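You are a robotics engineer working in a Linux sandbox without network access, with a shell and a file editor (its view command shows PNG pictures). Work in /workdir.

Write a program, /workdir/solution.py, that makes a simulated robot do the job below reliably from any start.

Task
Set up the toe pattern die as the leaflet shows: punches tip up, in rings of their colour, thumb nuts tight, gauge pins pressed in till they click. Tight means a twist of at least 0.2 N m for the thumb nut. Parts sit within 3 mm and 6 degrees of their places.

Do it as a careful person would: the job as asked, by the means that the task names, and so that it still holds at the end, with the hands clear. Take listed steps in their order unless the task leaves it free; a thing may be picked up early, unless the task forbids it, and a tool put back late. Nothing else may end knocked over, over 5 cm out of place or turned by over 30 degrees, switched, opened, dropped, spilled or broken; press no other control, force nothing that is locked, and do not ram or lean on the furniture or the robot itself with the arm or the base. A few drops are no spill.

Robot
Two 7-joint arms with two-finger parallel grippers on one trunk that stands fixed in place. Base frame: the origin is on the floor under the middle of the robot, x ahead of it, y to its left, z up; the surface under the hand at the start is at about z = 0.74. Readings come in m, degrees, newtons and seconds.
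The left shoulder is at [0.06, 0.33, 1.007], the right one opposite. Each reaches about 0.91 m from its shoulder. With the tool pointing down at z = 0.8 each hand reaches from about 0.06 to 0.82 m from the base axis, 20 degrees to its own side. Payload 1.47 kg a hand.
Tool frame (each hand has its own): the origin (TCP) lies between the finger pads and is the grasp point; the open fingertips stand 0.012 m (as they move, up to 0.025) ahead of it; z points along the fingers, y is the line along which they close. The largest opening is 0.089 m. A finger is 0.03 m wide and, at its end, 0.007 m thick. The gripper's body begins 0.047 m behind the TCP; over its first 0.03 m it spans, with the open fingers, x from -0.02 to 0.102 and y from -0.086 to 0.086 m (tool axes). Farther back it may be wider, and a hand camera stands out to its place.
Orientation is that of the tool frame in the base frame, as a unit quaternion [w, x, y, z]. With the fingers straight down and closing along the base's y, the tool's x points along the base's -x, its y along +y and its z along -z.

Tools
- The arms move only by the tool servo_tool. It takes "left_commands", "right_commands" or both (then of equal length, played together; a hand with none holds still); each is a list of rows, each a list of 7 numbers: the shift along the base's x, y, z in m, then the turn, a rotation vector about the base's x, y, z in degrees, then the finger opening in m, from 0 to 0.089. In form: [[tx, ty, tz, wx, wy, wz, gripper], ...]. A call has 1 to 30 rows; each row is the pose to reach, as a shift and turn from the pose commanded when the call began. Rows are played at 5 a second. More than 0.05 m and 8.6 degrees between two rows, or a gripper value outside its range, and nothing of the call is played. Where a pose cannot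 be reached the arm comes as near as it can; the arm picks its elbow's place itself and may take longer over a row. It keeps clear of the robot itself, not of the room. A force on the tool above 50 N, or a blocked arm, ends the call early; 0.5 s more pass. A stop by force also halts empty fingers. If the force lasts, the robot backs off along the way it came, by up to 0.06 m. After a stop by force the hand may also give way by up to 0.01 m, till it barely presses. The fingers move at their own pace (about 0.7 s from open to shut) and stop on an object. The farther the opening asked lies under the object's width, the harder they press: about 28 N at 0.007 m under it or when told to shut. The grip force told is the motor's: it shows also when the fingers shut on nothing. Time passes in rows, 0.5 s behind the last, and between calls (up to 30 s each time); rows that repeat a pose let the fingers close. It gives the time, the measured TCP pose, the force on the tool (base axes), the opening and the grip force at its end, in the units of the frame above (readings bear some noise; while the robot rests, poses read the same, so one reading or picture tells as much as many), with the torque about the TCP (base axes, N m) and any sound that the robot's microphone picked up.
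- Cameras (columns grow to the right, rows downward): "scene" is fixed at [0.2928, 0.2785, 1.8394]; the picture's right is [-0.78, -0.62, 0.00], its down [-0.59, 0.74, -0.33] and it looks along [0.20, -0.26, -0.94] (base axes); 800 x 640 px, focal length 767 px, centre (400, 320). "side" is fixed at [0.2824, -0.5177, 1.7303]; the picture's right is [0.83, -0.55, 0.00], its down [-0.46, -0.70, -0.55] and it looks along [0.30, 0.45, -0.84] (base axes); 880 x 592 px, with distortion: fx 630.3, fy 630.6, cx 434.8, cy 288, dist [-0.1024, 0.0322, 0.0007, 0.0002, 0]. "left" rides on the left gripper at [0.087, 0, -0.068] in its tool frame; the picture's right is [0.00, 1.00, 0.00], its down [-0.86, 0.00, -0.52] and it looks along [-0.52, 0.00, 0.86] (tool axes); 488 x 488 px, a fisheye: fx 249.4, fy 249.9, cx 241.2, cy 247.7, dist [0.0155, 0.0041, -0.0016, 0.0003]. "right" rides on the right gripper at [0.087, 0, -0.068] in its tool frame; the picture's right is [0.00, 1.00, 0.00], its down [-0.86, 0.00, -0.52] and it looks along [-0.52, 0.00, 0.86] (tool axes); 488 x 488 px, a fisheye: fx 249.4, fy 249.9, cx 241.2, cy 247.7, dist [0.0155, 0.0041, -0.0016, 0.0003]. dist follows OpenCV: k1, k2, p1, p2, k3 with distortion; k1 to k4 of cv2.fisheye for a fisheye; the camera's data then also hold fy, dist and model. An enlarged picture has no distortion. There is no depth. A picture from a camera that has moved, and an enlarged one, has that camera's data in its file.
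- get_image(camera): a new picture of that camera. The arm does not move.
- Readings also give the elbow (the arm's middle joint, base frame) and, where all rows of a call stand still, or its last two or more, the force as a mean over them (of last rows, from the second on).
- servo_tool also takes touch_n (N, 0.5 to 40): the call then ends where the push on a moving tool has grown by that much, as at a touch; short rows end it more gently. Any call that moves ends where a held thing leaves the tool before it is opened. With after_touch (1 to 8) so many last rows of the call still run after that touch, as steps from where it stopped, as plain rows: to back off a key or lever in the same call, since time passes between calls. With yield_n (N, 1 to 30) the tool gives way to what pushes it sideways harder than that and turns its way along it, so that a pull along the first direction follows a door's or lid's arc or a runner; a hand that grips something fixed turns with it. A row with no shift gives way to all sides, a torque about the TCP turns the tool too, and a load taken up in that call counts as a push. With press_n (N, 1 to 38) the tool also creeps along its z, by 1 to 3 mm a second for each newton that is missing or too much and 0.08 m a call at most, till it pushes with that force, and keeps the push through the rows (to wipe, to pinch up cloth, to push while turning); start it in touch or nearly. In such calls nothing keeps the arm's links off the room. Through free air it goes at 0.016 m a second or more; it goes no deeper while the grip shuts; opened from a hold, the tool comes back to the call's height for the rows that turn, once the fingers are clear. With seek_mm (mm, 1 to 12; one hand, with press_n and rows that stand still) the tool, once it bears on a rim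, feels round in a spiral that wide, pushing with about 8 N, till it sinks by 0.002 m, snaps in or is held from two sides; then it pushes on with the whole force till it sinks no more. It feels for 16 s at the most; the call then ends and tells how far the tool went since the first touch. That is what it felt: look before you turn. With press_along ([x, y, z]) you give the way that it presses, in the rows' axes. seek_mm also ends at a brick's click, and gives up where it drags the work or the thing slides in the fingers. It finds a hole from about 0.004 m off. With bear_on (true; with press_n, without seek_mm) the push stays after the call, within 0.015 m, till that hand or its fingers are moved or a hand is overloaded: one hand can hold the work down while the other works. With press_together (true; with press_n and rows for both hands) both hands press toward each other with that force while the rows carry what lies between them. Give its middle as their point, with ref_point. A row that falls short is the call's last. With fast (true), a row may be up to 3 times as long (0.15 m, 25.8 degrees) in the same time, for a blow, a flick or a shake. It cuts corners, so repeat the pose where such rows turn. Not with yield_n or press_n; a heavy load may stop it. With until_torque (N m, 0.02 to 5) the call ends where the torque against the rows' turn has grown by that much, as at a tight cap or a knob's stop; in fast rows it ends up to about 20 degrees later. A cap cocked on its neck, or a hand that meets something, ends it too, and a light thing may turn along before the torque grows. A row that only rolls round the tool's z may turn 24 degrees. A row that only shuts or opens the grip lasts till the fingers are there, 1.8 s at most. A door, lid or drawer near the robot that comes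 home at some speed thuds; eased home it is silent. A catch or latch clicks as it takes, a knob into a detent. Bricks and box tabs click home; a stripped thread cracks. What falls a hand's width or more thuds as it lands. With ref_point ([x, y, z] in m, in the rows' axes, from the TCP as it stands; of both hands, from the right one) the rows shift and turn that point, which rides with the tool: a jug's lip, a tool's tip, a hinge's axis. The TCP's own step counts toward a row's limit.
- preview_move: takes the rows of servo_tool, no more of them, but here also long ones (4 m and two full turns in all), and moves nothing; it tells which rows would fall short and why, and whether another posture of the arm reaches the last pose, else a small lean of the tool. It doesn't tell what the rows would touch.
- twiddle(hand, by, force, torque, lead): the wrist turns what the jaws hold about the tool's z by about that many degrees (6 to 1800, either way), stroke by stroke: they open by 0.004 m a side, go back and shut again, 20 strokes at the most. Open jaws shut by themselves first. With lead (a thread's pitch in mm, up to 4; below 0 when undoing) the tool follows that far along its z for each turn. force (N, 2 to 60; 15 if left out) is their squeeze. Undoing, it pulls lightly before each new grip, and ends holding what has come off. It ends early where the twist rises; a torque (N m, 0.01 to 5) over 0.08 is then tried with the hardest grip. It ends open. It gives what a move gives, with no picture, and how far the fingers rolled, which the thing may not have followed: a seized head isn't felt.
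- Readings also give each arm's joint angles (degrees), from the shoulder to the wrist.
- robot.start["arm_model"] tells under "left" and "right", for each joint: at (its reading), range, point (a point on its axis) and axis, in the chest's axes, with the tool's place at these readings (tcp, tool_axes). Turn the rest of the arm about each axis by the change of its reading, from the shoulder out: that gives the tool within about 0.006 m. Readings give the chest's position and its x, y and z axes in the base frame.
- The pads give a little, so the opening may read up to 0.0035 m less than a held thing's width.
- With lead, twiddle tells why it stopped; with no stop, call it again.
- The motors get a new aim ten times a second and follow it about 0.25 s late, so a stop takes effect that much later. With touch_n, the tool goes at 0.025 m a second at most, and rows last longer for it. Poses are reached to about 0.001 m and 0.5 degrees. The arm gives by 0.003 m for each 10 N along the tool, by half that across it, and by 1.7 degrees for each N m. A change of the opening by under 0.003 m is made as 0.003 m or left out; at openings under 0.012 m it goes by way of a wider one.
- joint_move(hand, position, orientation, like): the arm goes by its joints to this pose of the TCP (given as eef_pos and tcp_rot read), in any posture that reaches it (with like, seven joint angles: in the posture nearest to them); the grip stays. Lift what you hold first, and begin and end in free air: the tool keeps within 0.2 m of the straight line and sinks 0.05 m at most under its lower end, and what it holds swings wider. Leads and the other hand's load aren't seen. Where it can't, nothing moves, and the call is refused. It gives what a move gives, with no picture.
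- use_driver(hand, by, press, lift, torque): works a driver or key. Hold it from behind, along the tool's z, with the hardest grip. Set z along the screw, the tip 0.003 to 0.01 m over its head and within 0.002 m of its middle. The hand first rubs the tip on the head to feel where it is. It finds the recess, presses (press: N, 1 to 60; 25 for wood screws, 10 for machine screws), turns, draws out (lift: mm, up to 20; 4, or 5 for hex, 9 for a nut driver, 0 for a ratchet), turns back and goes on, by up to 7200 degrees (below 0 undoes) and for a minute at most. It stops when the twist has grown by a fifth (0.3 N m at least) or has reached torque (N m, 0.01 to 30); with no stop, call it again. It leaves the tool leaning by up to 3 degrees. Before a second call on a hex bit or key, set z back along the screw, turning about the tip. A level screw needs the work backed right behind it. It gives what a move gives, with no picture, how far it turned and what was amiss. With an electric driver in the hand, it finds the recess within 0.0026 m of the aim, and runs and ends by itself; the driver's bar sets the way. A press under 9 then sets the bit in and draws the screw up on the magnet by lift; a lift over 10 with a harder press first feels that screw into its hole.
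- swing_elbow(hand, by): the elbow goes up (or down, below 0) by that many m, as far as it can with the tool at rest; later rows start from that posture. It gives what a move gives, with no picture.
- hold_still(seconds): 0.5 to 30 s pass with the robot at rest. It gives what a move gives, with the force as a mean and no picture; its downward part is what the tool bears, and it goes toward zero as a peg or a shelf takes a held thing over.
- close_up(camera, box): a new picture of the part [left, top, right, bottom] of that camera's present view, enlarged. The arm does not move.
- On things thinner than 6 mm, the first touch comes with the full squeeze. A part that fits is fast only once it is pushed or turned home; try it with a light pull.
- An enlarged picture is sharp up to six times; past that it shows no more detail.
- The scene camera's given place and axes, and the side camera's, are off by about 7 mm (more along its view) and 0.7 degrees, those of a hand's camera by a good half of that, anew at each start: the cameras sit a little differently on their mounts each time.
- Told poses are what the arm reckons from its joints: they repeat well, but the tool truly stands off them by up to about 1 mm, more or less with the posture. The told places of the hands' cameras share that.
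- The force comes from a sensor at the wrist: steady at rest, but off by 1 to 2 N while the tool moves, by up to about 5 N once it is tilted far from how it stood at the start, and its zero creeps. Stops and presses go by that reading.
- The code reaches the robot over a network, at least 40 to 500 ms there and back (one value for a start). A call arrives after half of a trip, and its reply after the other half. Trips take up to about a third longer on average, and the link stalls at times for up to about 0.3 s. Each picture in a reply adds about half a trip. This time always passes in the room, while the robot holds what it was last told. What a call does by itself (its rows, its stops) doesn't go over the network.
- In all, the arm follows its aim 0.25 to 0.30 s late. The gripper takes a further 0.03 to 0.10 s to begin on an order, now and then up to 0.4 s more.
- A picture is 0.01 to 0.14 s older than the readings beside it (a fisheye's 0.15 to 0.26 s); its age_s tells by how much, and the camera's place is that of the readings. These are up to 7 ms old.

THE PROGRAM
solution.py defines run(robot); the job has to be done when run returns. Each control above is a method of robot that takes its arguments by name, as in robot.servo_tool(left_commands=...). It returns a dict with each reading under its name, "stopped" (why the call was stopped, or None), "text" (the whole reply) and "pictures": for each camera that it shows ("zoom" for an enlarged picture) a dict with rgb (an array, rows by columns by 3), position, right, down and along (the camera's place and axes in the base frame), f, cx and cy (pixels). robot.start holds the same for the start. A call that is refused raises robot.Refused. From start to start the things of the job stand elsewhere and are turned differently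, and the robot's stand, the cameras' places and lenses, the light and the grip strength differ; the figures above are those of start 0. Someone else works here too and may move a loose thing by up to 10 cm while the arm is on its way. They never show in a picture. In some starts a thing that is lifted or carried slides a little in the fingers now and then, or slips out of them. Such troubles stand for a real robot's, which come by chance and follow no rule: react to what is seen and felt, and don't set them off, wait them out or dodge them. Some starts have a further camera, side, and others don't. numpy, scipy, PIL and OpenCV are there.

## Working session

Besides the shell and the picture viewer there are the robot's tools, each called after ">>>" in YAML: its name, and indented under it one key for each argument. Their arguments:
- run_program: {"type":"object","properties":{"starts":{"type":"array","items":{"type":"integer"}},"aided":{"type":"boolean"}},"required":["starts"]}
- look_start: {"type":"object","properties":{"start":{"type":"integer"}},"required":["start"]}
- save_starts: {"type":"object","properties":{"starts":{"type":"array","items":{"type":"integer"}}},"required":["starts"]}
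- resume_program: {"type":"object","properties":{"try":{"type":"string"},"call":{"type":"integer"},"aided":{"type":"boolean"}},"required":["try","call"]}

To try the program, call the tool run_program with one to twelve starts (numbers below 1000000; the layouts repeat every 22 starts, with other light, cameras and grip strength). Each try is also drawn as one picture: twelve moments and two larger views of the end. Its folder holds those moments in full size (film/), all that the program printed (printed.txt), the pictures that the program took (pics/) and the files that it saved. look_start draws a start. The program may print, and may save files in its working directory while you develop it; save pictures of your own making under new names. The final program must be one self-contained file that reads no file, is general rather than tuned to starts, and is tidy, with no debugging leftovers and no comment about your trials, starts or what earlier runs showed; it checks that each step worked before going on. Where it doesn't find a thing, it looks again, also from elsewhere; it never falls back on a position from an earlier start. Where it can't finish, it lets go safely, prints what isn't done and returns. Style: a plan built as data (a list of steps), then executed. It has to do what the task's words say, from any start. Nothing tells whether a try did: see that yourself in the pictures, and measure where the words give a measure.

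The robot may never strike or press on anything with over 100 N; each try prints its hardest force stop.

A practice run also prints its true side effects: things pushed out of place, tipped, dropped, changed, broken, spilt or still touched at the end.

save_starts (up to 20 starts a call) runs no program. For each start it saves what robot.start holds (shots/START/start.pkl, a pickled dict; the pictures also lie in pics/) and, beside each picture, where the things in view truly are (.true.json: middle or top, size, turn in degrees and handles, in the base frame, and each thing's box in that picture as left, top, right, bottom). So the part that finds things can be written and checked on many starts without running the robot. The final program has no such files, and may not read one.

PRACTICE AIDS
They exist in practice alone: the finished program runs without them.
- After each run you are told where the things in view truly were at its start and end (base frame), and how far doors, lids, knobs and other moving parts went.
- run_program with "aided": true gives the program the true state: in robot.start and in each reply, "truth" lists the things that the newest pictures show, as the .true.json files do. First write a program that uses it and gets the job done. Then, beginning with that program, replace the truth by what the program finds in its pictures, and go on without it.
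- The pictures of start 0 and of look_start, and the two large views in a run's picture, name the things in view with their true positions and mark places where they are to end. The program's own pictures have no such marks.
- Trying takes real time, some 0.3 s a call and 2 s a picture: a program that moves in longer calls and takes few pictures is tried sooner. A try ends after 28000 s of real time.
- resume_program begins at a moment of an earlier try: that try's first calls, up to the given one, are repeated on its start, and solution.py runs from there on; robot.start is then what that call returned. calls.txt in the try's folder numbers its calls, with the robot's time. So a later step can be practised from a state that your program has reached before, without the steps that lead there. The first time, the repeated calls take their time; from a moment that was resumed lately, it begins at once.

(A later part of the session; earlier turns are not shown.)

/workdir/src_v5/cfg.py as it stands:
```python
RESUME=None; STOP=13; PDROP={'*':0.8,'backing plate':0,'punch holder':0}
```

```bash
cd /workdir && cat src/p3_arm.py; cat src/p7_main.py; cat src/dev.py
```

```text
# ---------------------------------------------------------------- the arms

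class Setback(Exception):
    """Something went wrong that a new attempt may mend."""


class Impasse(Exception):
    """The job cannot go on."""


def pose_of(aim):
    return tool_pose(aim[:3], *aim[3:])


class Linkage:
    """An arm's joints, to foresee where its elbow goes: the arm follows a path with the least joint motion."""

    def __init__(self, start, side):
        model = start["arm_model"][side]
        self.chest = rigid(np.transpose(start["chest axes"]), 1000 * np.array(start["chest position"]))
        self.points, self.rest = 1000 * np.array(model["point"]), np.array(model["at"])
        self.axes = np.array(model["axis"]) / np.linalg.norm(model["axis"], axis=1, keepdims=True)
        self.tool = rigid(np.transpose(model["tool_axes"]), 1000 * np.array(model["tcp"]))

    def place(self, joints):
        """The joints' points and axes, and the tool's pose."""
        link, points, axes = self.chest, [], []
        for point, axis, angle in zip(self.points, self.axes, joints - self.rest):
            points.append(apply(link, point))
            axes.append(link[:3, :3] @ axis)
            link = link @ at(*point) @ motion(np.r_[0, 0, 0, axis * angle]) @ at(*-point)
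        return np.array(points), np.array(axes), link @ self.tool

    def follow(self, joints, goal, swing=0.0):
        """The joints with the tool brought to a nearby goal, and the elbow swung round by about swing."""
        for turn in (swing, 0):
            points, axes, tool = self.place(joints)
            slopes = np.hstack([np.cross(axes, tool[:3, 3] - points) / 300, axes]).T
            error = np.r_[(goal[:3, 3] - tool[:3, 3]) / 300, cv2.Rodrigues(goal[:3, :3] @ tool[:3, :3].T)[0].ravel()]
            step = slopes.T @ np.linalg.solve(slopes @ slopes.T + 1e-4 * np.eye(6), error)
            free = np.linalg.svd(slopes)[2][-1]
            joints = joints + np.degrees(step) + turn * np.sign(np.linalg.det([*slopes, free])) * free
        return joints

    def swings(self, joints, pose):
        """Ways to other postures that hold the tool at the pose, each as a list of postures a short swing apart."""
        for swing in (-12, 12):
            way = [joints]
            for _ in range(7):
                way.append(self.follow(self.follow(way[-1], pose, swing), pose, swing))
                if (abs(way[-1]) > 170).any():
                    break
                yield way[1:]

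    def excess(self, joints, poses, wall):
        """How far, on the way through the poses, the elbow's housing passes the wall or a joint its easy range."""
        worst = -np.inf
        for pose in poses:
            joints = self.follow(joints, pose)
            points, axes, _ = self.place(joints)
            worst = max(worst, points[3, 1] + 65 * abs(axes[3, 1]) + 62 - wall, *(abs(joints[[0, 2]]) - 80) / 2)
        return worst


class Arm:
    """One arm with its gripper and camera. Its aim is the commanded (x, y, z, heading, lean, roll)."""

    def __init__(self, robot, side):
        self.robot, self.side = robot, side
        self.outward = 1 if side == "left" else -1
        self.shoulder = np.array([60, 330 * self.outward, 1007])
        self.linkage = Linkage(robot.start, side)
        self.heard = ""
        self.read(robot.start)
        self.take_aim()
        self.opening = self.gap
        self.lens = robot.start["pictures"][side]
        self.mount = inverse(self.pose) @ View(self.lens).told
        self.correction = np.eye(4)
        self.load, self.hold, self.span = None, None, 0.0

    def read(self, reply):
        w, x, y, z = reply[self.side + "_tcp_rot"]
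        self.pose = rigid(Rotation.from_quat([x, y, z, w]).as_matrix(), 1000 * np.array(reply[self.side + "_eef_pos"]))
        self.gap = 1000 * reply[self.side + "_finger_gap"]
        self.joints = np.array(reply[self.side + "_joint angles"])
        self.force = np.array(reply[self.side + "_wrist_force"])
        self.stopped = reply.get("stopped") or ("out of reach" if "out of reach" in reply.get("text", "") else "")
        self.heard += str(reply.get("heard") or "")

    # ---- where it can go

    @property
    def aimed(self):
        return pose_of(self.aim)

    def take_aim(self):
        """Takes the measured pose for the commanded one, till readings at rest in free air tell better."""
        self.aim = self.coordinates(self.pose, self.bearing(self.pose) + self.outward * self.joints[6])
        self.readings = 0

    def bearing(self, pose):
        return np.degrees(np.arctan2(pose[..., 1, 3] - self.shoulder[1], pose[..., 0, 3] - self.shoulder[0]))

    def coordinates(self, tool, near=None):
        """A tool pose as an aim, with the heading wound so that the wrist stays within its range."""
        near = self.bearing(tool) if near is None else near
        heading, lean, roll = attitude_of(tool)
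        return np.r_[tool[:3, 3], near + wrapped(heading - near), lean, roll]

    def winding(self, tool):
        return abs(wrapped(heading_of(tool) - self.bearing(tool)))

    def spare_reach(self, tool, lift=0.0):
        axis = tool[..., :3, 2]
        wrist = tool[..., :3, 3] + (0, 0, lift) - 246.8 * axis - self.shoulder
        along = (wrist * axis).sum(-1)
        return 641 - np.hypot(along, np.linalg.norm(np.cross(wrist, axis), axis=-1) - 76)

    def wrist_bend(self, tool):
        """Roughly how far the wrist is from bending over backward, where it would have to flip."""
        way = tool[..., :2, 3] - self.shoulder[:2]
        away, axis = np.linalg.norm(way, axis=-1), tool[..., :2, 2]
        forward, sideways = (axis * way).sum(-1) / away, abs(axis[..., 0] * way[..., 1] - axis[..., 1] * way[..., 0]) / away
        return away / 8 - 19 - 1.35 * np.degrees(np.arcsin(forward)) + 0.3 * np.degrees(np.arcsin(sideways))

    @property
    def twisted(self):
        return self.joints[5] < -10 or (abs(self.joints[[0, 2, 4]]) > 105).any()

    def drawn_in(self, tool):
        """The tool pose, brought toward the shoulder till it is well within reach."""
        inward = np.r_[self.shoulder[:2] - tool[:2, 3], 0]
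        for share in np.arange(0, 0.5, 0.004):
            if self.spare_reach(shifted(tool, share * inward)) > 2:
                break
        return shifted(tool, share * inward)

    def course(self, poses, stride):
        """Aims at most stride apart that lead from the present aim through the poses."""
        aims = [self.aim]
        for pose in poses:
            goal = self.coordinates(pose)
            change = goal - aims[-1]
            count = max(np.linalg.norm(change[:3]) / stride, abs(change[3:]).sum() / 8, 1)
            aims += list(np.linspace(aims[-1], goal, int(np.ceil(count - 1e-6)) + 1)[1:])
        return aims[1:]

    def route(self, poses, stride):
        """The poses of a course, kept within reach."""
        return [self.drawn_in(pose_of(aim)) for aim in self.course(poses, stride)]

    # ---- moving

    def play(self, aims, **options):
        """Runs through the aims in one call. Tells whether it got there; only what options ask for may stop it."""
        start, back = self.aim, self.aimed[:3, :3].T
        rows = [[*(aim[:3] - start[:3]) / 1000,
                 *Rotation.from_matrix(pose_of(aim)[:3, :3] @ back).as_rotvec(degrees=True),
                 min(self.opening, 89) / 1000] for aim in aims]
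        self.read(self.robot.servo_tool(**{self.side + "_commands": np.array(rows).tolist()}, **options))
        self.aim, way = aims[-1], aims[-1] - start
        touched = "touch_n" in options and "as was asked" in self.stopped
        if touched:
            self.aim = start + way * ((self.pose[:3, 3] - start[:3]) @ way[:3]) / (way[:3] @ way[:3] + 1e-9)
        elif self.stopped:
            self.take_aim()
        if self.load and self.gap < 0.45 * self.span:
            thing, self.load = self.load, None
            thing.pose = self.pose @ self.hold
            raise Setback(f"the {thing.kind} slipped out of the fingers")
        if self.stopped and not touched:
            raise Setback(f"the {self.side} arm was stopped: {self.stopped}")
        return not touched

    def move(self, *poses, opening=None, stride=40, rest=2):
        """Goes through the poses in free air."""
        self.opening = self.opening if opening is None else opening
        aims = self.course(poses, stride)
        aims += aims[-1:] * rest
        while aims:
            count = 30 if np.ptp([aim[3] for aim in [self.aim] + aims[:30]]) < 140 else 20
            self.play(aims[:count])
            aims = aims[count:]
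        if rest:
            error = self.coordinates(self.pose, self.aim[3]) - self.aim
            if self.readings and np.linalg.norm(error[:3]) > 6:
                self.take_aim()
                raise Setback(f"the {self.side} arm fell short of its aim")
            self.readings += 1
            self.aim = self.aim + error / min(self.readings, 6)

    def feel(self, pose, force, stride=2.5):
        """Goes straight to the pose, or till it touches with that force. Tells whether it got there."""
        aims = self.course([pose], max(stride, np.linalg.norm(pose[:3, 3] - self.aim[:3]) / 28))
        return self.play(aims + aims[-1:], touch_n=force)

    def wipe(self, shift):
        """Goes by a level shift while it presses down."""
        self.play([self.aim] * 3 + self.course([shifted(self.aimed, shift)], 3), press_n=12, press_along=[0, 0, -1])
        self.take_aim()

    def push(self, point, goal, force):
        """Pushes a point (in the tool's frame) down to the goal, with that force at most. Tells whether it clicked.

        The arm yields sideways under load, so each step steers back.
        """
        self.heard, unloaded = "", self.force[2]
        for _ in range(45):
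            x, y, z = goal - apply(self.pose, point)
            if self.heard or z > 0 or self.force[2] - unloaded > force:
                break
            self.play([self.aim + (x, y, -2, 0, 0, 0)] * 2)
        clicked = "snap" in self.heard or "click" in self.heard
        self.move(self.pose, rest=0)
        return clicked

    def grip(self, opening):
        self.opening = opening
        self.play([self.aim] * 3)

    def seize(self, thing, width):
        """Shuts the fingers on a thing of that width and holds it. Tells whether it was there."""
        self.grip(0)
        if abs(self.gap + 1 - width) > 3:
            return False
        self.load, self.hold, self.span = thing, inverse(self.pose) @ thing.pose, self.gap
        self.hold[1, 3] -= apply(self.hold, (0, 0, thing.shape.height / 2))[1]
        return True

    def release(self):
        self.load = None
        self.grip(release_gap(self.gap))

    def screw(self, degrees, torque):
        """Turns a nut by strokes. Gives the twist at which that ended: the torque, what the grip bore, or none."""
        self.read(self.robot.twiddle(hand=self.side, by=degrees, torque=torque, lead=np.copysign(PITCH, degrees).item()))
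        self.take_aim()
        self.opening = self.gap
        borne = re.search(r"at about ([\d.]+) N m", self.stopped)
        return torque if "rose to the torque" in self.stopped else float(borne[1]) if borne else 0.0

    def take_posture(self, pose, joints):
        x, y, z, w = Rotation.from_matrix(pose[:3, :3]).as_quat().tolist()
        self.read(self.robot.joint_move(hand=self.side, position=(pose[:3, 3] / 1000).tolist(),
                                        orientation=[w, x, y, z], like=joints.tolist()))
        self.aim = self.coordinates(pose, self.aim[3])

    def unwind(self, pose):
        """Goes to a pose in open space, where it takes its easiest posture."""
        with suppress(Setback):
            self.move(rigid(self.aimed[:3, :3], pose[:3, 3]))
        self.take_posture(pose, np.array([0, -29, 9, 143, 0, 35, 10]))
        self.take_aim()

    def mind_posture(self, route, wall):
        """Swings the elbow first where the route would wind the arm up or take it to the wall."""
        excess, here = self.linkage.excess(self.joints, route, wall), self.drawn_in(raised(self.aimed, 15))
        if excess < 0:
            return
        rated = [(self.linkage.excess(way[-1], route, wall) + len(way), way) for way in self.linkage.swings(self.joints, here)]
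        for joints in min([(excess - 3, [])] + rated, key=lambda pair: pair[0])[1]:
            self.take_posture(here, joints)

    def unlock_elbow(self):
        """Bends an elbow that has come straight, which moves of the tool alone cannot do."""
        if self.joints[3] < 20:
            self.take_posture(self.drawn_in(raised(self.pose, 40)), self.joints + (0, -20, 0, 45, 0, -20, 0))

    # ---- looking

    @property
    def eye(self):
        return self.pose @ self.mount @ self.correction

    def screens(self):
        return [(self.pose, low - 0.5, high + 0.5) for low, high in hand_boxes(self.gap)[:-3]]

    def look(self):
        """A whole picture from the hand's camera."""
        return View(self.robot.get_image(camera=self.side)["pictures"][self.side], self.correction, self.screens())

    def zoom(self, shape, pose, margin):
        """An enlarged picture of where a shape at that pose would show."""
        corners = apply(pose, box_points(shape.low - margin, shape.high + margin, 40))
        whole = View(self.lens)
        pixels = whole.pixels(apply(inverse(self.eye), corners))
        low, high = np.clip(pixels.min(0), 30, whole.size - 70), np.clip(pixels.max(0), 70, whole.size - 30)
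        grow = np.maximum(40 - (high - low), 0) / 2
        reply = self.robot.close_up(camera=self.side, box=[int(v) for v in (*(low - grow), *(high + grow))])
        return View(reply["pictures"]["zoom"], self.correction, self.screens())


def run(robot):
    job = Job(robot)
    try:
        job.persist(job.find_die)
        job.persist(job.survey)
        while job.steps_left():
            job.carry_out(job.steps_left()[0])
    except Impasse as impasse:
        print("Giving up:", impasse)
        with suppress(Impasse):
            job.persist(lambda _: job.free_hands())
    with suppress(Impasse):
        job.persist(job.withdraw)
    for step in job.steps_left():
        print(f"Not done: the {step.kind} at {step.place}")
    if not job.steps_left():
        print("The die is set up.")


# ================================================================ development harness
import pickle as _pickle, time as _time, os as _os, traceback as _tb

class _Proxy:
    def __init__(s, robot, n=0):
        s._r, s.n, s.start, s.Refused = robot, n, robot.start, robot.Refused
        s.t = robot.start.get('time', 0); s.truth = robot.start.get('truth')
    def __getattr__(s, name):
        f = getattr(s._r, name)
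        def call(**kw):
            t = _time.time()
            r = f(**kw); s.n += 1; s.t = r.get('time', s.t); s.truth = r.get('truth') or s.truth
            h = 'left' if ('left_commands' in kw or kw.get('hand') == 'left' or kw.get('camera') == 'left') else 'right'
            opts = {k: v for k, v in kw.items() if not k.endswith('_commands')}
            if name in ('close_up', 'get_image'):
                _log(f'  #{s.n} {name} {opts}')
            else:
                extra = [l for l in r['text'].split('\n') if l.strip() and not l.startswith(('left_', 'right_', 'chest', 'time', 'left joints', 'right joints'))]
                rows = kw.get(h + '_commands', [])
                _log(f"  #{s.n} t{s.t:.0f} {name[:5]} {h[0]} {len(rows)} {opts or ''} p{np.round(np.array(r[h+'_eef_pos'])*1e3,1).tolist()} g{r[h+'_finger_gap']*1e3:.1f} F{r[h+'_wrist_force']} j{[int(v) for v in r[h+'_joint angles']]} ey{r[h+'_elbow'][1]:.2f} {extra or ''}")
            return r
        return call

_LOG = open('log.txt', 'w')
def _log(*a):
    _LOG.write(' '.join(str(x) for x in a) + '\n'); _LOG.flush()
_print = print
def print(*a):
    _log('>>', *a)
    _print(f'#{_R.n}', *a)
_R = None
def _p6(M):
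    return np.round(np.r_[M[:3, 3], Rotation.from_matrix(M[:3, :3]).as_rotvec(degrees=True)], 2).tolist()
_fit, _nfit = fit, [0]
_QUIET = [False]
def fit(views, shape, guess, doubts, *searches):
    out = _fit(views, shape, guess, doubts, *searches); view = views[0]
    if _QUIET[0]: return out
    name = next((k for k, v in SHAPES.items() if v is shape), '?'); _nfit[0] += 1
    tag = f"f{_R.n:04d}_{_nfit[0]:03d}_{name.replace(' ', '_')}"
    _log(f'    {tag} sup {out.support:.2f}/{out.shown} at {np.round(out.pose[:3,3],2).tolist()} yaw {yaw_of(out.pose):.2f} d {_p6(inverse(guess) @ out.pose)}')
    im = np.ascontiguousarray(view.picture['rgb'][..., ::-1])
    for P, c in ((guess, (255, 128, 0)), (out.pose, (0, 0, 255))):
        pts, _ = shown_outline(view, shape, P)
        if len(pts):
            for u in view.project(apply(P, pts)):
                cv2.circle(im, (int(u[0] * 16), int(u[1] * 16)), 12, c, -1, cv2.LINE_AA, 4)
    cv2.imwrite(tag + '.jpg', im, [cv2.IMWRITE_JPEG_QUALITY, 85])
    pic = dict(view.picture); pic['rgb'] = cv2.imencode('.jpg', np.ascontiguousarray(pic['rgb']), [cv2.IMWRITE_JPEG_QUALITY, 97, cv2.IMWRITE_JPEG_SAMPLING_FACTOR, cv2.IMWRITE_JPEG_SAMPLING_FACTOR_444])[1]
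    _pickle.dump(dict(pic=pic, corr=inverse(view.told) @ view.pose, screens=view.screens, kind=name, guess=guess, doubts=doubts, searches=searches, out=tuple(out)), open(tag + '.pkl', 'wb'))
    return out
_move = Arm.move
def _move2(self, *a, **k):
    try:
        return _move(self, *a, **k)
    finally:
        _log('      aim err', np.round(self.coordinates(self.pose, self.aim[3]) - self.aim, 1).tolist())
Arm.move = _move2

_choose = Planner.move
def _choose2(self, things, goal):
    t = _time.process_time()
    mv = _choose(self, things, goal)
    if not mv: return mv
    g, p = mv
    _log(f'  -- choose {g.thing.kind} at {np.round(g.thing.pose[:3,3],1).tolist()} {g.arm.side} att {np.round(attitude_of(g.thing.pose @ g.grip.tool)).tolist()} gap {g.grip.gap:.0f}/{g.opening:.0f} cost {g.cost:.1f} {"" if p is goal else "HANDOVER " + str(np.round(p.offer[:3,3]).tolist()) if isinstance(p, Handover) else "STOPOVER " + str((np.round(p.poses[0][:3,3]).tolist(), stance_of(p.poses[0])))} cpu {_time.process_time()-t:.1f}')
    return g, p
Planner.move = _choose2
_setting = Job.let_down
def _let_down(self, arm, goal, target, drop):
    _log(f'  -- let_down target {np.round(target[:3,3],2).tolist()} drop {drop:.1f} att {np.round(attitude_of(target @ inverse(arm.hold)),1).tolist()} hold {_p6(arm.hold)}')
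    return _setting(self, arm, goal, target, drop)
Job.let_down = _let_down
_survey = Job.survey
def _survey2(self, attempt):
    try:
        return _survey(self, attempt)
    finally:
        for t in self.bench.things:
            _log(f'      {t.kind} {np.round(t.pose[:3,3],1).tolist()} yaw {yaw_of(t.pose):.1f} {"placed" if t.step else ""}')
Job.survey = _survey2
```

```bash
cd /workdir && cat tmp/topple.py && cat src/p4_bench.py src/p4_search.py
```

```text
_rng = np.random.default_rng()
_dropped = set()
_put = Job.put
def _put2(self, arm, goal):
    k = PLAN.index(self.steps_left()[0]); thing = arm.load
    first = k not in _dropped; _dropped.add(k)
    if first and goal.step and _rng.random() < PDROP.get(thing.kind, PDROP.get('*', 0.4)):
        foot = (arm.pose @ arm.hold)[:3, 3]; f = _rng.uniform(0.0, 1)
        p = foot * (1 - f) + goal.poses[0][:3, 3] * f + np.r_[_rng.uniform(-12, 12, 2), 0]
        amount = _rng.uniform(0, 5) if thing.kind in PLATES else _rng.uniform(11, 16) if thing.shape.slender else _rng.uniform(20, 34)
        tilt = motion((0, 0, 0, *(amount * np.array([np.cos(a := _rng.uniform(0, 6.3)), np.sin(a)])), 0))
        spin = at(yaw=_rng.uniform(-25, 25)) if thing.kind in PLATES else np.eye(4)
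        T = at(*p[:2], 800) @ spin @ tilt @ rigid((arm.pose @ arm.hold)[:3, :3], (0, 0, 0)) @ inverse(arm.hold)
        T = self.skimming(arm, [T, T])[0]
        if self.planner().strain(arm, T[None], 0)[0] < np.inf and self.bench.clearance(T, 40) > 0:
            self.travel(arm, T)
            arm.load = None; arm.grip(min(89, arm.gap + 9)); arm.grip(arm.opening); thing.pose = arm.pose @ arm.hold
            raise Setback(f"FORCED drop of the {thing.kind} at {np.round(thing.pose[:3, 3]).tolist()}")
    return _put(self, arm, goal)
Job.put = _put2


# ---------------------------------------------------------------- what is on the bench

BERTH = 6


class Thing:
    """A thing on the bench. Doubt is how far its pose may be off; step is the one for which it was set in place."""

    def __init__(self, kind, pose, doubt=0.0, astray=False):
        self.kind, self.pose, self.doubt, self.astray = kind, pose, doubt, astray
        self.step, self.fast, self.misses = None, False, 0

    @property
    def shape(self):
        return SHAPES[self.kind]

    @property
    def centre(self):
        return apply(self.pose, (0, 0, self.shape.height / 2))


@lru_cache(maxsize=None)
def hand_points(gap):
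    """Points on the gripper, and the berth that each is given."""
    points = np.vstack([box_points(low, high, 3 if high[2] > -5 else 12) for low, high in hand_boxes(gap)])
    return points, BERTH * ramp(-points[:, 2], 0, 50)


@lru_cache(maxsize=None)
def surface_points(kind):
    shape = SHAPES[kind]
    if isinstance(shape, Slab):
        return box_points(shape.low, shape.high, 1.4)
    return np.vstack([circle(0, 0, z, radius, 64)[0] for start, end in zip(shape.corners, shape.corners[1:])
                      for z, radius in np.linspace(start, end, 2 + int(np.linalg.norm(end - start)))])


@lru_cache(maxsize=None)
def edge_points(kind):
    """The points of a thing that may show as edges."""
    shape, points = SHAPES[kind], surface_points(kind)
    return points[((points == shape.low) | (points == shape.high)).sum(1) > 1] if isinstance(shape, Slab) else points


def levelled(pose, z):
    return at(*pose[:2, 3], z, yaw_of(pose))


class Bench:
    """The things as they were last seen, and the looks that find them. The bench's bounds count from the die."""

    LEFT_WALL, RIGHT_END, BACK_WALL = 595, -600, 355

    def __init__(self, things=()):
        self.things, self.holes = list(things), set()
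        self.tried, self.mirages = [], []

    def all(self, *kinds):
        return [thing for thing in self.things if thing.kind in kinds]

    def one(self, kind):
        return next(iter(self.all(kind)), None)

    def loose(self, *kinds):
        return [thing for thing in self.all(*kinds) if not thing.step]

    def lacks(self, *kinds):
        return any(len(self.all(kind)) < max(1, sum(step.kind == kind for step in PLAN)) for kind in kinds)

    def forget(self, things):
        self.things = [thing for thing in self.things if thing not in things]

    def dismiss(self, thing):
        """Forgets a part that was not there, and doubts later sightings of it at that place."""
        self.forget([thing])
        self.mirages.append(thing.centre)

    def middle(self):
        """The die's place (x, y); till it is found, the rightmost place that it may have."""
        return self.one("die").pose[:2, 3] if self.one("die") else np.array([640, -120])

    def handy(self):
        """A place that both hands reach with ease."""
        return at(500, self.middle()[1])

    def lies_on(self, thing, kind):
        under = self.one(kind)
        return bool(under) and (abs(apply(inverse(under.pose), thing.pose[:3, 3])[:2]) < under.shape.high[:2]).all()

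    def in_block(self, thing):
        return thing.kind in STANDING_IN_BLOCK and self.lies_on(thing, "block") and thing.pose[2, 3] < TABLE + 10

    # ---- room

    def relief(self):
        """The height of the bench, with all on it but the leaflet, in each cell."""
        heights = np.full(BENCH.shape[:2], TABLE, np.float32)
        for thing in self.things:
            if thing.kind != "leaflet":
                points = apply(thing.pose, surface_points(thing.kind))
                np.maximum.at(heights, cell_of(points), points[:, 2])
        return heights

    def room(self, points, berth, skip, plenty):
        """The least room round the points, as far as it lies between none and plenty."""
        least, (x, y, z) = plenty, points.T.copy()
        for thing in self.things:
            if least > 0 and thing not in skip:
                low, high = thing.shape.low, thing.shape.high
                middle = apply(thing.pose, (low + high) / 2)
                half = abs(thing.pose[:3, :3]) @ (high - low) / 2 + least + BERTH + thing.doubt
                near = (z < middle[2] + half[2]) & (abs(x - middle[0]) < half[0]) & (abs(y - middle[1]) < half[1])
                if near.any():
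                    distances = thing.shape.distance(apply(inverse(thing.pose), points[near])) - berth[near]
                    least = min(least, distances.min() - thing.doubt)
        return least

    def clearance(self, tool, gap, skip=(), plenty=3):
        """The least room round the gripper, as far as it lies between none and plenty."""
        points, berth = hand_points(round(gap))
        points = apply(tool, points)
        walls = self.middle() + (self.BACK_WALL, self.LEFT_WALL) - (points[:, 0].max(), points[:, 1].max())
        return self.room(points, berth, skip, min(plenty, *walls, (points[:, 2] - TABLE - berth).min()))

    # ---- looking

    def screened(self, view, thing):
        """The view, told of the other things that may hide this one."""
        others = [(other.pose, other.shape.low, other.shape.high) for other in self.things
                  if other is not thing and other.kind not in ("leaflet", "lug")]
        return View(view.picture, inverse(view.told) @ view.pose, view.screens + others)

    def hushed(self, view, thing=None):
        """The screened view, with the edges of the other things taken out of its grain."""
        view = self.screened(view, thing)
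        points = np.vstack([apply(other.pose, edge_points(other.kind)) for other in self.things
                            if other is not thing and other.kind != "leaflet"])
        free = np.ones(view.rgb.shape[:2], np.uint8)
        free[tuple(np.round(view.project(points[view.sees(points)])).astype(int).T[::-1])] = 0
        view.grain[cv2.distanceTransform(free, cv2.DIST_L2, 3) < view.picture["f"] / (view.pose[2, 3] - TABLE)] = 0
        return view

    def close_view(self, arm, thing, margin):
        return self.screened(arm.zoom(thing.shape, thing.pose, margin), thing)

    def measure(self, arm, thing, doubts, *searches):
        return fit([self.close_view(arm, thing, 6 + max(searches[0][:3]))], thing.shape, thing.pose, doubts, *searches)

    def free_cells(self, *kinds):
        """The cells of the top view that lie on the bench, in front of the leaflet and off things of these kinds."""
        x, y = np.moveaxis(BENCH - self.middle(), -1, 0)
        free = (y < self.LEFT_WALL) & (y > self.RIGHT_END) & (x < self.BACK_WALL)
        for thing in self.all("leaflet", *kinds):
            local = apply(inverse(thing.pose), np.dstack([BENCH, np.full(x.shape, TABLE)]))[..., :2]
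            free &= ~((local > thing.shape.low[:2]) & (local < thing.shape.high[:2])).all(-1)
        return free

    def find_slab(self, kind, hue, heights, views, allowed):
        """Adds the likeliest slab of that kind and hue, lying at one of the heights."""
        shape, fits = SHAPES[kind], []
        for z in heights:
            for guess in TopView(views, z + shape.height).slabs(shape, hue, z, allowed):
                found = fit([nearest_view(views, guess)], shape, guess, (10, 10, 1, 0.3, 0.3, 5), (10, 10, 0, 0, 0, 5))
                fits.append((found.support, levelled(found.pose, z)))
        support, pose = max(fits, key=lambda pair: pair[0], default=(0, None))
        if support > 0.35:
            self.things.append(Thing(kind, pose, 2))

    def find_leaflet(self, views):
        fits = [fit([view], SHAPES["leaflet"], self.one("die").pose @ at(145), (30, 30, 1, 0.5, 1, 6),
                    (55, 70, 0, 0, 0, 12)) for view in views]
        best = max(fits, key=lambda found: found.support * found.shown)
        if best.support > 0.5:
            self.forget(self.all("leaflet"))
            self.things.append(Thing("leaflet", levelled(best.pose, TABLE), 6))

    def find_plates(self, views):
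        for kind, hue in PLATES.items():
            if not self.one(kind):
                self.find_slab(kind, hue, (TABLE + 20, TABLE), views, self.free_cells("die", "block"))
        if self.one("backing plate") and not self.one("rack"):
            rack = levelled(self.one("backing plate").pose, TABLE)
            self.things += [Thing("rack", rack), Thing("rail", rack @ at(0, 67)), Thing("rail", rack @ at(0, -67))]

    def find_rings(self, arms, views):
        """Finds the springs and nuts from where the hands are."""
        allowed, spots = self.free_cells("block", "punch holder", *LYING_LOOSE), []
        for view in views:
            spots += [spot for spot in TopView([view], TABLE + 12).spots("yellow", allowed)
                      if all(np.linalg.norm(spot - other) > 15 for other in spots)]
        for spot in spots:
            guess = at(*spot, TABLE)
            arm = arms[views.index(nearest_view(views, guess))]
            view = self.screened(arm.zoom(SHAPES["thumb nut"], guess, 14), None)
            fits = {kind: fit([view], SHAPES[kind], guess, (10, 10, 0.5, 0.3, 0.3, 0), (14, 14, 0, 0, 0, 0))
                    for kind in LYING_LOOSE}
            kind = max(fits, key=lambda kind: fits[kind].support)
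            if fits[kind].support > 0.5 and all(apart(other.pose, fits[kind].pose) > 15
                                                for other in self.all(*LYING_LOOSE)):
                self.things.append(Thing(kind, levelled(fits[kind].pose, TABLE), 1.5))

    def follow_block(self, arm):
        """Measures the block anew and moves what stands in it along. Gives the picture."""
        block = self.one("block")
        view = arm.zoom(Slab(120, 200, 65), block.pose, 8)
        found = fit([view], block.shape, block.pose, (5, 5, 0.5, 0.2, 0.2, 3), (8, 8, 0, 0, 0, 3))
        if found.support < 0.5:
            raise Setback("the block is not where it was")
        change = levelled(found.pose, found.pose[2, 3]) @ inverse(block.pose)
        for thing in [thing for thing in self.things if self.lies_on(thing, "block")]:
            thing.pose, thing.doubt = change @ thing.pose, 0.5
        return view

    def stock_block(self, arm):
        """Tells what stands in each hole of the block, from where the hand is."""
        view, block = self.follow_block(arm), self.one("block")
        wood = np.median(view.colours(apply(block.pose, [(x + 12, y + 14, 18) for x, y in SLOTS])), axis=0)
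        sightings = []
        for foot in self.vacant([block.pose @ at(*slot, SLOT_FLOOR) for slot in SLOTS], STANDING_IN_BLOCK):
            body = np.median(view.colours(apply(foot, line((0, 0, 22), (0, 0, 32), 9)[0])), axis=0) / wood
            size = "medium" if body.max() < 0.3 else "large" if body[2] < 0.45 * body[0] else "small"
            punch, pin = Thing(size + " punch", foot, 0.5), Thing("gauge pin", foot, 0.5)
            close = [self.close_view(arm, pin, 8)]
            upright = fit(close, punch.shape, foot, (1, 1, 0.3, 1, 1, 0), (1.5, 1.5, 0, 0, 0, 0))
            # A pin is top-heavy and may lean in its hole.
            leaning = fit(close, pin.shape, foot, (5, 5, 0.3, 5, 5, 0), (9, 9, 0, 0, 0, 0), (1.5, 1.5, 0, 8, 8, 0))
            if tilt_of(leaning.pose) > 3:
                pin.pose, pin.doubt = leaning.pose, 2
            sightings.append(max((upright.support, punch), (leaning.support * (apart(leaning.pose, foot) < 3), pin),
                                 key=lambda pair: pair[0]))
        for support, thing in sorted(sightings, key=lambda pair: -pair[0]):
            if support > 0.5 and self.lacks(thing.kind):
                self.things.append(thing)

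    def beat(self, place):
        """Places (x, y) from which to search the whole bench: those near the given one first, and again at the end."""
        grid = place + 1.8 * SEARCH * np.array(list(product(range(-9, 10), repeat=2)))
        x, y = (grid - self.middle()).T
        grid = grid[(grid[:, 0] > 200) & (x < 220) & (y < self.LEFT_WALL + 20) & (y > self.RIGHT_END - 20)]
        places = sorted(grid, key=lambda other: np.linalg.norm(other - place))
        return places + [other + 20 for other in places[:9]]

    def vacant(self, poses, kinds):
        return [pose for pose in poses if all(apart(pose, at(*other.centre)) > 8 for other in self.all(*kinds))]

    def sockets(self, kind):
        """The poses in free holes or on studs into which a part of that kind may have fallen."""
        die, block, handling = self.one("die").pose @ STUD_LINE, self.one("block"), HANDLING[kind]
        heights = np.arange(handling.seat, (handling.mouth if handling.push else handling.rest) + 1, 2)
        places = PATTERN if kind in RINGS else [step.place for step in PLAN if step.kind == kind]
        poses = [die @ at(*place, z) for place, z in product(places, heights)]
        if kind not in STANDING_IN_BLOCK:
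            return self.vacant(poses, [kind])
        return self.vacant(poses + [block.pose @ at(*slot, SLOT_FLOOR) for slot in SLOTS if block], STANDING_IN_BLOCK)

    def sightings(self, kind, views, guesses):
        """What the views make of guesses at where a lost part is, the likeliest first, as (score, thing)."""
        shape, sockets, relief, rated = SHAPES[kind], self.sockets(kind), self.relief(), []
        alike = [other for other in self.all(*HANDLING) if type(other.shape) is type(shape)]
        for guess in guesses:
            score, pose = likeliest(views, shape, [guess, settled(shape, views, guess)])
            ground = relief[cell_of(apply(pose, shape.bearings))].max()
            if kind in PLATES and tilt_of(pose) < 2.5 and abs(pose[2, 3] - ground) < 3:
                pose = levelled(pose, ground)
            thing = Thing(kind, pose, 1, astray=True)
            if all(other.shape.distance(apply(inverse(other.pose), thing.centre)) > 0 for other in alike):
                socketed = any(apart(pose, socket) < 3 for socket in sockets) and tilt_of(pose) < 3
                doubted = sum(np.linalg.norm(thing.centre - mirage) < 5 for mirage in self.mirages)
                rated.append((score * (1.5 if socketed else 1) - 0.08 * doubted, thing))
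        return sorted(rated, key=lambda pair: -pair[0])

    def leads(self, kind, views, place, bar):
        """The few likeliest sightings of a lost part round a place (x, y) that score over the bar."""
        relief = cv2.dilate(self.relief(), np.ones((5, 5) if kind in PLATES else (1, 1)))
        guesses = [pose for way in ways_to_rest(kind) for pose in likely_poses(SHAPES[kind], way, views, place, relief)]
        guesses += [pose for pose in self.sockets(kind) if apart(pose, at(*place)) < SEARCH]
        leads = []
        for score, thing in self.sightings(kind, views, guesses):
            if score > bar and all(np.linalg.norm(thing.centre - lead.centre) > 6 for lead in leads):
                leads.append(thing)
        return leads[:4]


def nearest_view(views, pose):
    return min(views, key=lambda view: apart(view.pose, pose) - 300 * view.sees(pose[None, :3, 3])[0])



# ---------------------------------------------------------------- finding a part that fell

SEARCH = 76

# A way to rest: a stance at any of some yaws, the tilts that uneven ground may add, and how finely it is sought.
Way = namedtuple("Way", "stance yaws tilts spacing")


def ways_to_rest(kind):
    def both_ways(*angles):
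        return (0, *angles, *np.negative(angles))

    if kind in PLATES:
        return [Way(UPRIGHT, range(0, 180, 3), list(product(both_ways(3, 6, 9, 12, 16, 22), both_ways(8, 16, 24))), 4)]
    upright, slants = Way(UPRIGHT, [0], [(0, 0)], 1), range(0, 360, 24)
    if kind in STANDING_IN_BLOCK:
        return [upright, Way(LEANING, slants, [(0, 0)], 2),
                Way(LYING, range(0, 360, 10), list(product([0], both_ways(4, 10, 17, 25, 33))), 2)]
    ways = [upright] + [Way(stance, slants, [(0, 0)], 2) for stance in (28, 56, LYING)]
    return ways + [way._replace(stance=FLIPPED - way.stance) for way in ways[:3] if kind == "thumb nut"]


def resting_poses(shape, yaw, way, places, relief):
    """For each place (x, y), the pose with the shape's middle there and as low as the relief lets it sink."""
    turns = np.array([at(yaw=yaw) @ motion((0, 0, 0, *tilt, 0)) @ tipped(way.stance) @ at(z=-shape.height / 2) for tilt in way.tilts])
    bearings = np.array([apply(turn, shape.bearings[:1 if way.stance == LEANING else None]) for turn in turns], np.float32)
    ground = relief[cell_of(places[:, None] + bearings[0, :, :2])]
    heights = np.array([(ground - points[:, 2]).max(1) for points in bearings])
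    lowest = (heights.T + 0.02 * abs(np.array(way.tilts)).sum(1)).argmin(1)
    poses = turns[lowest]
    poses[:, :3, 3] += np.column_stack([places, heights[lowest, np.arange(len(places))]])
    return poses


def edge_scores(view, grain, shape, poses):
    """How well the outline at each of some poses, which are much alike, lies along edges."""
    middle = poses[len(poses) // 2]
    eye = apply(inverse(middle), view.pose[:3, 3])
    curves = [shape.outline(eye), shape.streaks(eye)] if shape.slender and stance_of(middle) == LYING else [shape.outline(eye)]
    points, tangents = (a[::1 + len(a) // 70] for a in joined(curves))
    _, normals = view.trace(apply(middle, points), tangents @ middle[:3, :3].T)
    local = (inverse(view.pose) @ poses).astype(np.float32)
    pixels = view.pixels(points.astype(np.float32) @ local[:, :3, :3].transpose(0, 2, 1) + local[:, None, :3, 3])
    return alignment(grain, pixels, normals).mean(1)


def likely_poses(shape, way, views, place, relief):
    """The poses near the place in which the shape may best rest in that way, going by the edges in the views."""
    offsets = np.stack(np.mgrid[-SEARCH:SEARCH + 1:way.spacing, -SEARCH:SEARCH + 1:way.spacing], -1)
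    blurs = [0.25 * way.spacing / view.pixel_size(np.r_[place, TABLE]) for view in views]
    grains = [np.pad(cv2.GaussianBlur(view.grain, None, blur)[1:-1, 1:-1], ((1, 1), (1, 1), (0, 0)))
              for view, blur in zip(views, blurs)]
    rated = []
    for yaw in way.yaws:
        poses = resting_poses(shape, yaw, way, place + offsets.reshape(-1, 2), relief).reshape(*offsets.shape[:2], 4, 4)
        patch, score = 17 if len(way.yaws) == 1 else 39, 0
        for view, grain in zip(views, grains):
            scores = np.zeros(offsets.shape[:2], np.float32)
            for row, column in product(range(0, len(scores), patch), repeat=2):
                part = np.s_[row:row + patch, column:column + patch]
                scores[part].flat = edge_scores(view, grain, shape, poses[part].reshape(-1, 4, 4))
            score = score + scores + 2 * cv2.dilate(scores, np.ones((3, 3)))
        peaks = score == cv2.dilate(score, np.ones((9, 9)))
        rated += [(score[peaks][k], poses[peaks][k]) for k in np.argsort(-score[peaks])[:6]]
    return [pose for _, pose in sorted(rated, key=lambda pair: -pair[0])[:14 if way.stance == LYING or len(way.tilts) > 1 else 6]]


def settled(shape, views, guess):
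    """A guessed pose made to fit the views. A part that rests level keeps its height."""
    if isinstance(shape, Slab):
        return fit(views, shape, guess, (3, 3, 4, 4, 5, 5), (4, 4, 0, 0, 0, 2), (0, 0, 4, 3, 8, 0)).pose
    slanted, turns = abs(tilt_of(guess) - stance_of(guess)) > 2, 10 < tilt_of(guess) < 170
    searches = [(2, 2, 0, 0, 0, 6 * turns)] + [(2, 0, 2, 0, 14, 12)] * bool(slanted and not shape.slender)
    return fit(views, shape, guess, (3, 3, 0.1 + 4 * slanted, 0, 0.2 + 5 * slanted, 5 * turns), *searches).pose


def likeliest(views, shape, poses):
    """The likeness and the pose of that one of the poses which the views, as far as they see it, bear out best."""
    def rating(pose):
        shares = [view.sees(apply(pose, line((0, 0, 0), (0, 0, shape.height), 9)[0])).mean() for view in views]
        return np.dot(shares, [likeness(view, shape, pose) for view in views]) / max(sum(shares), 0.65 * len(views))

    return max(((rating(pose), pose) for pose in poses), key=lambda pair: pair[0])


def end_for_end(shape, pose):
    return pose @ motion((0, 0, shape.height, 180, 0, 0))
```

```bash
cd /workdir && export OMP_NUM_THREADS=1 && cp -r src src_v6 && echo "RESUME=None; STOP=2; PDROP={'*':1}" > src/cfg.py && ./build.sh src/dev.py src/devrun.py src/cfg.py tmp/topple.py && wc solution.py
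```

```text
  2301  14457 118472 solution.py
```

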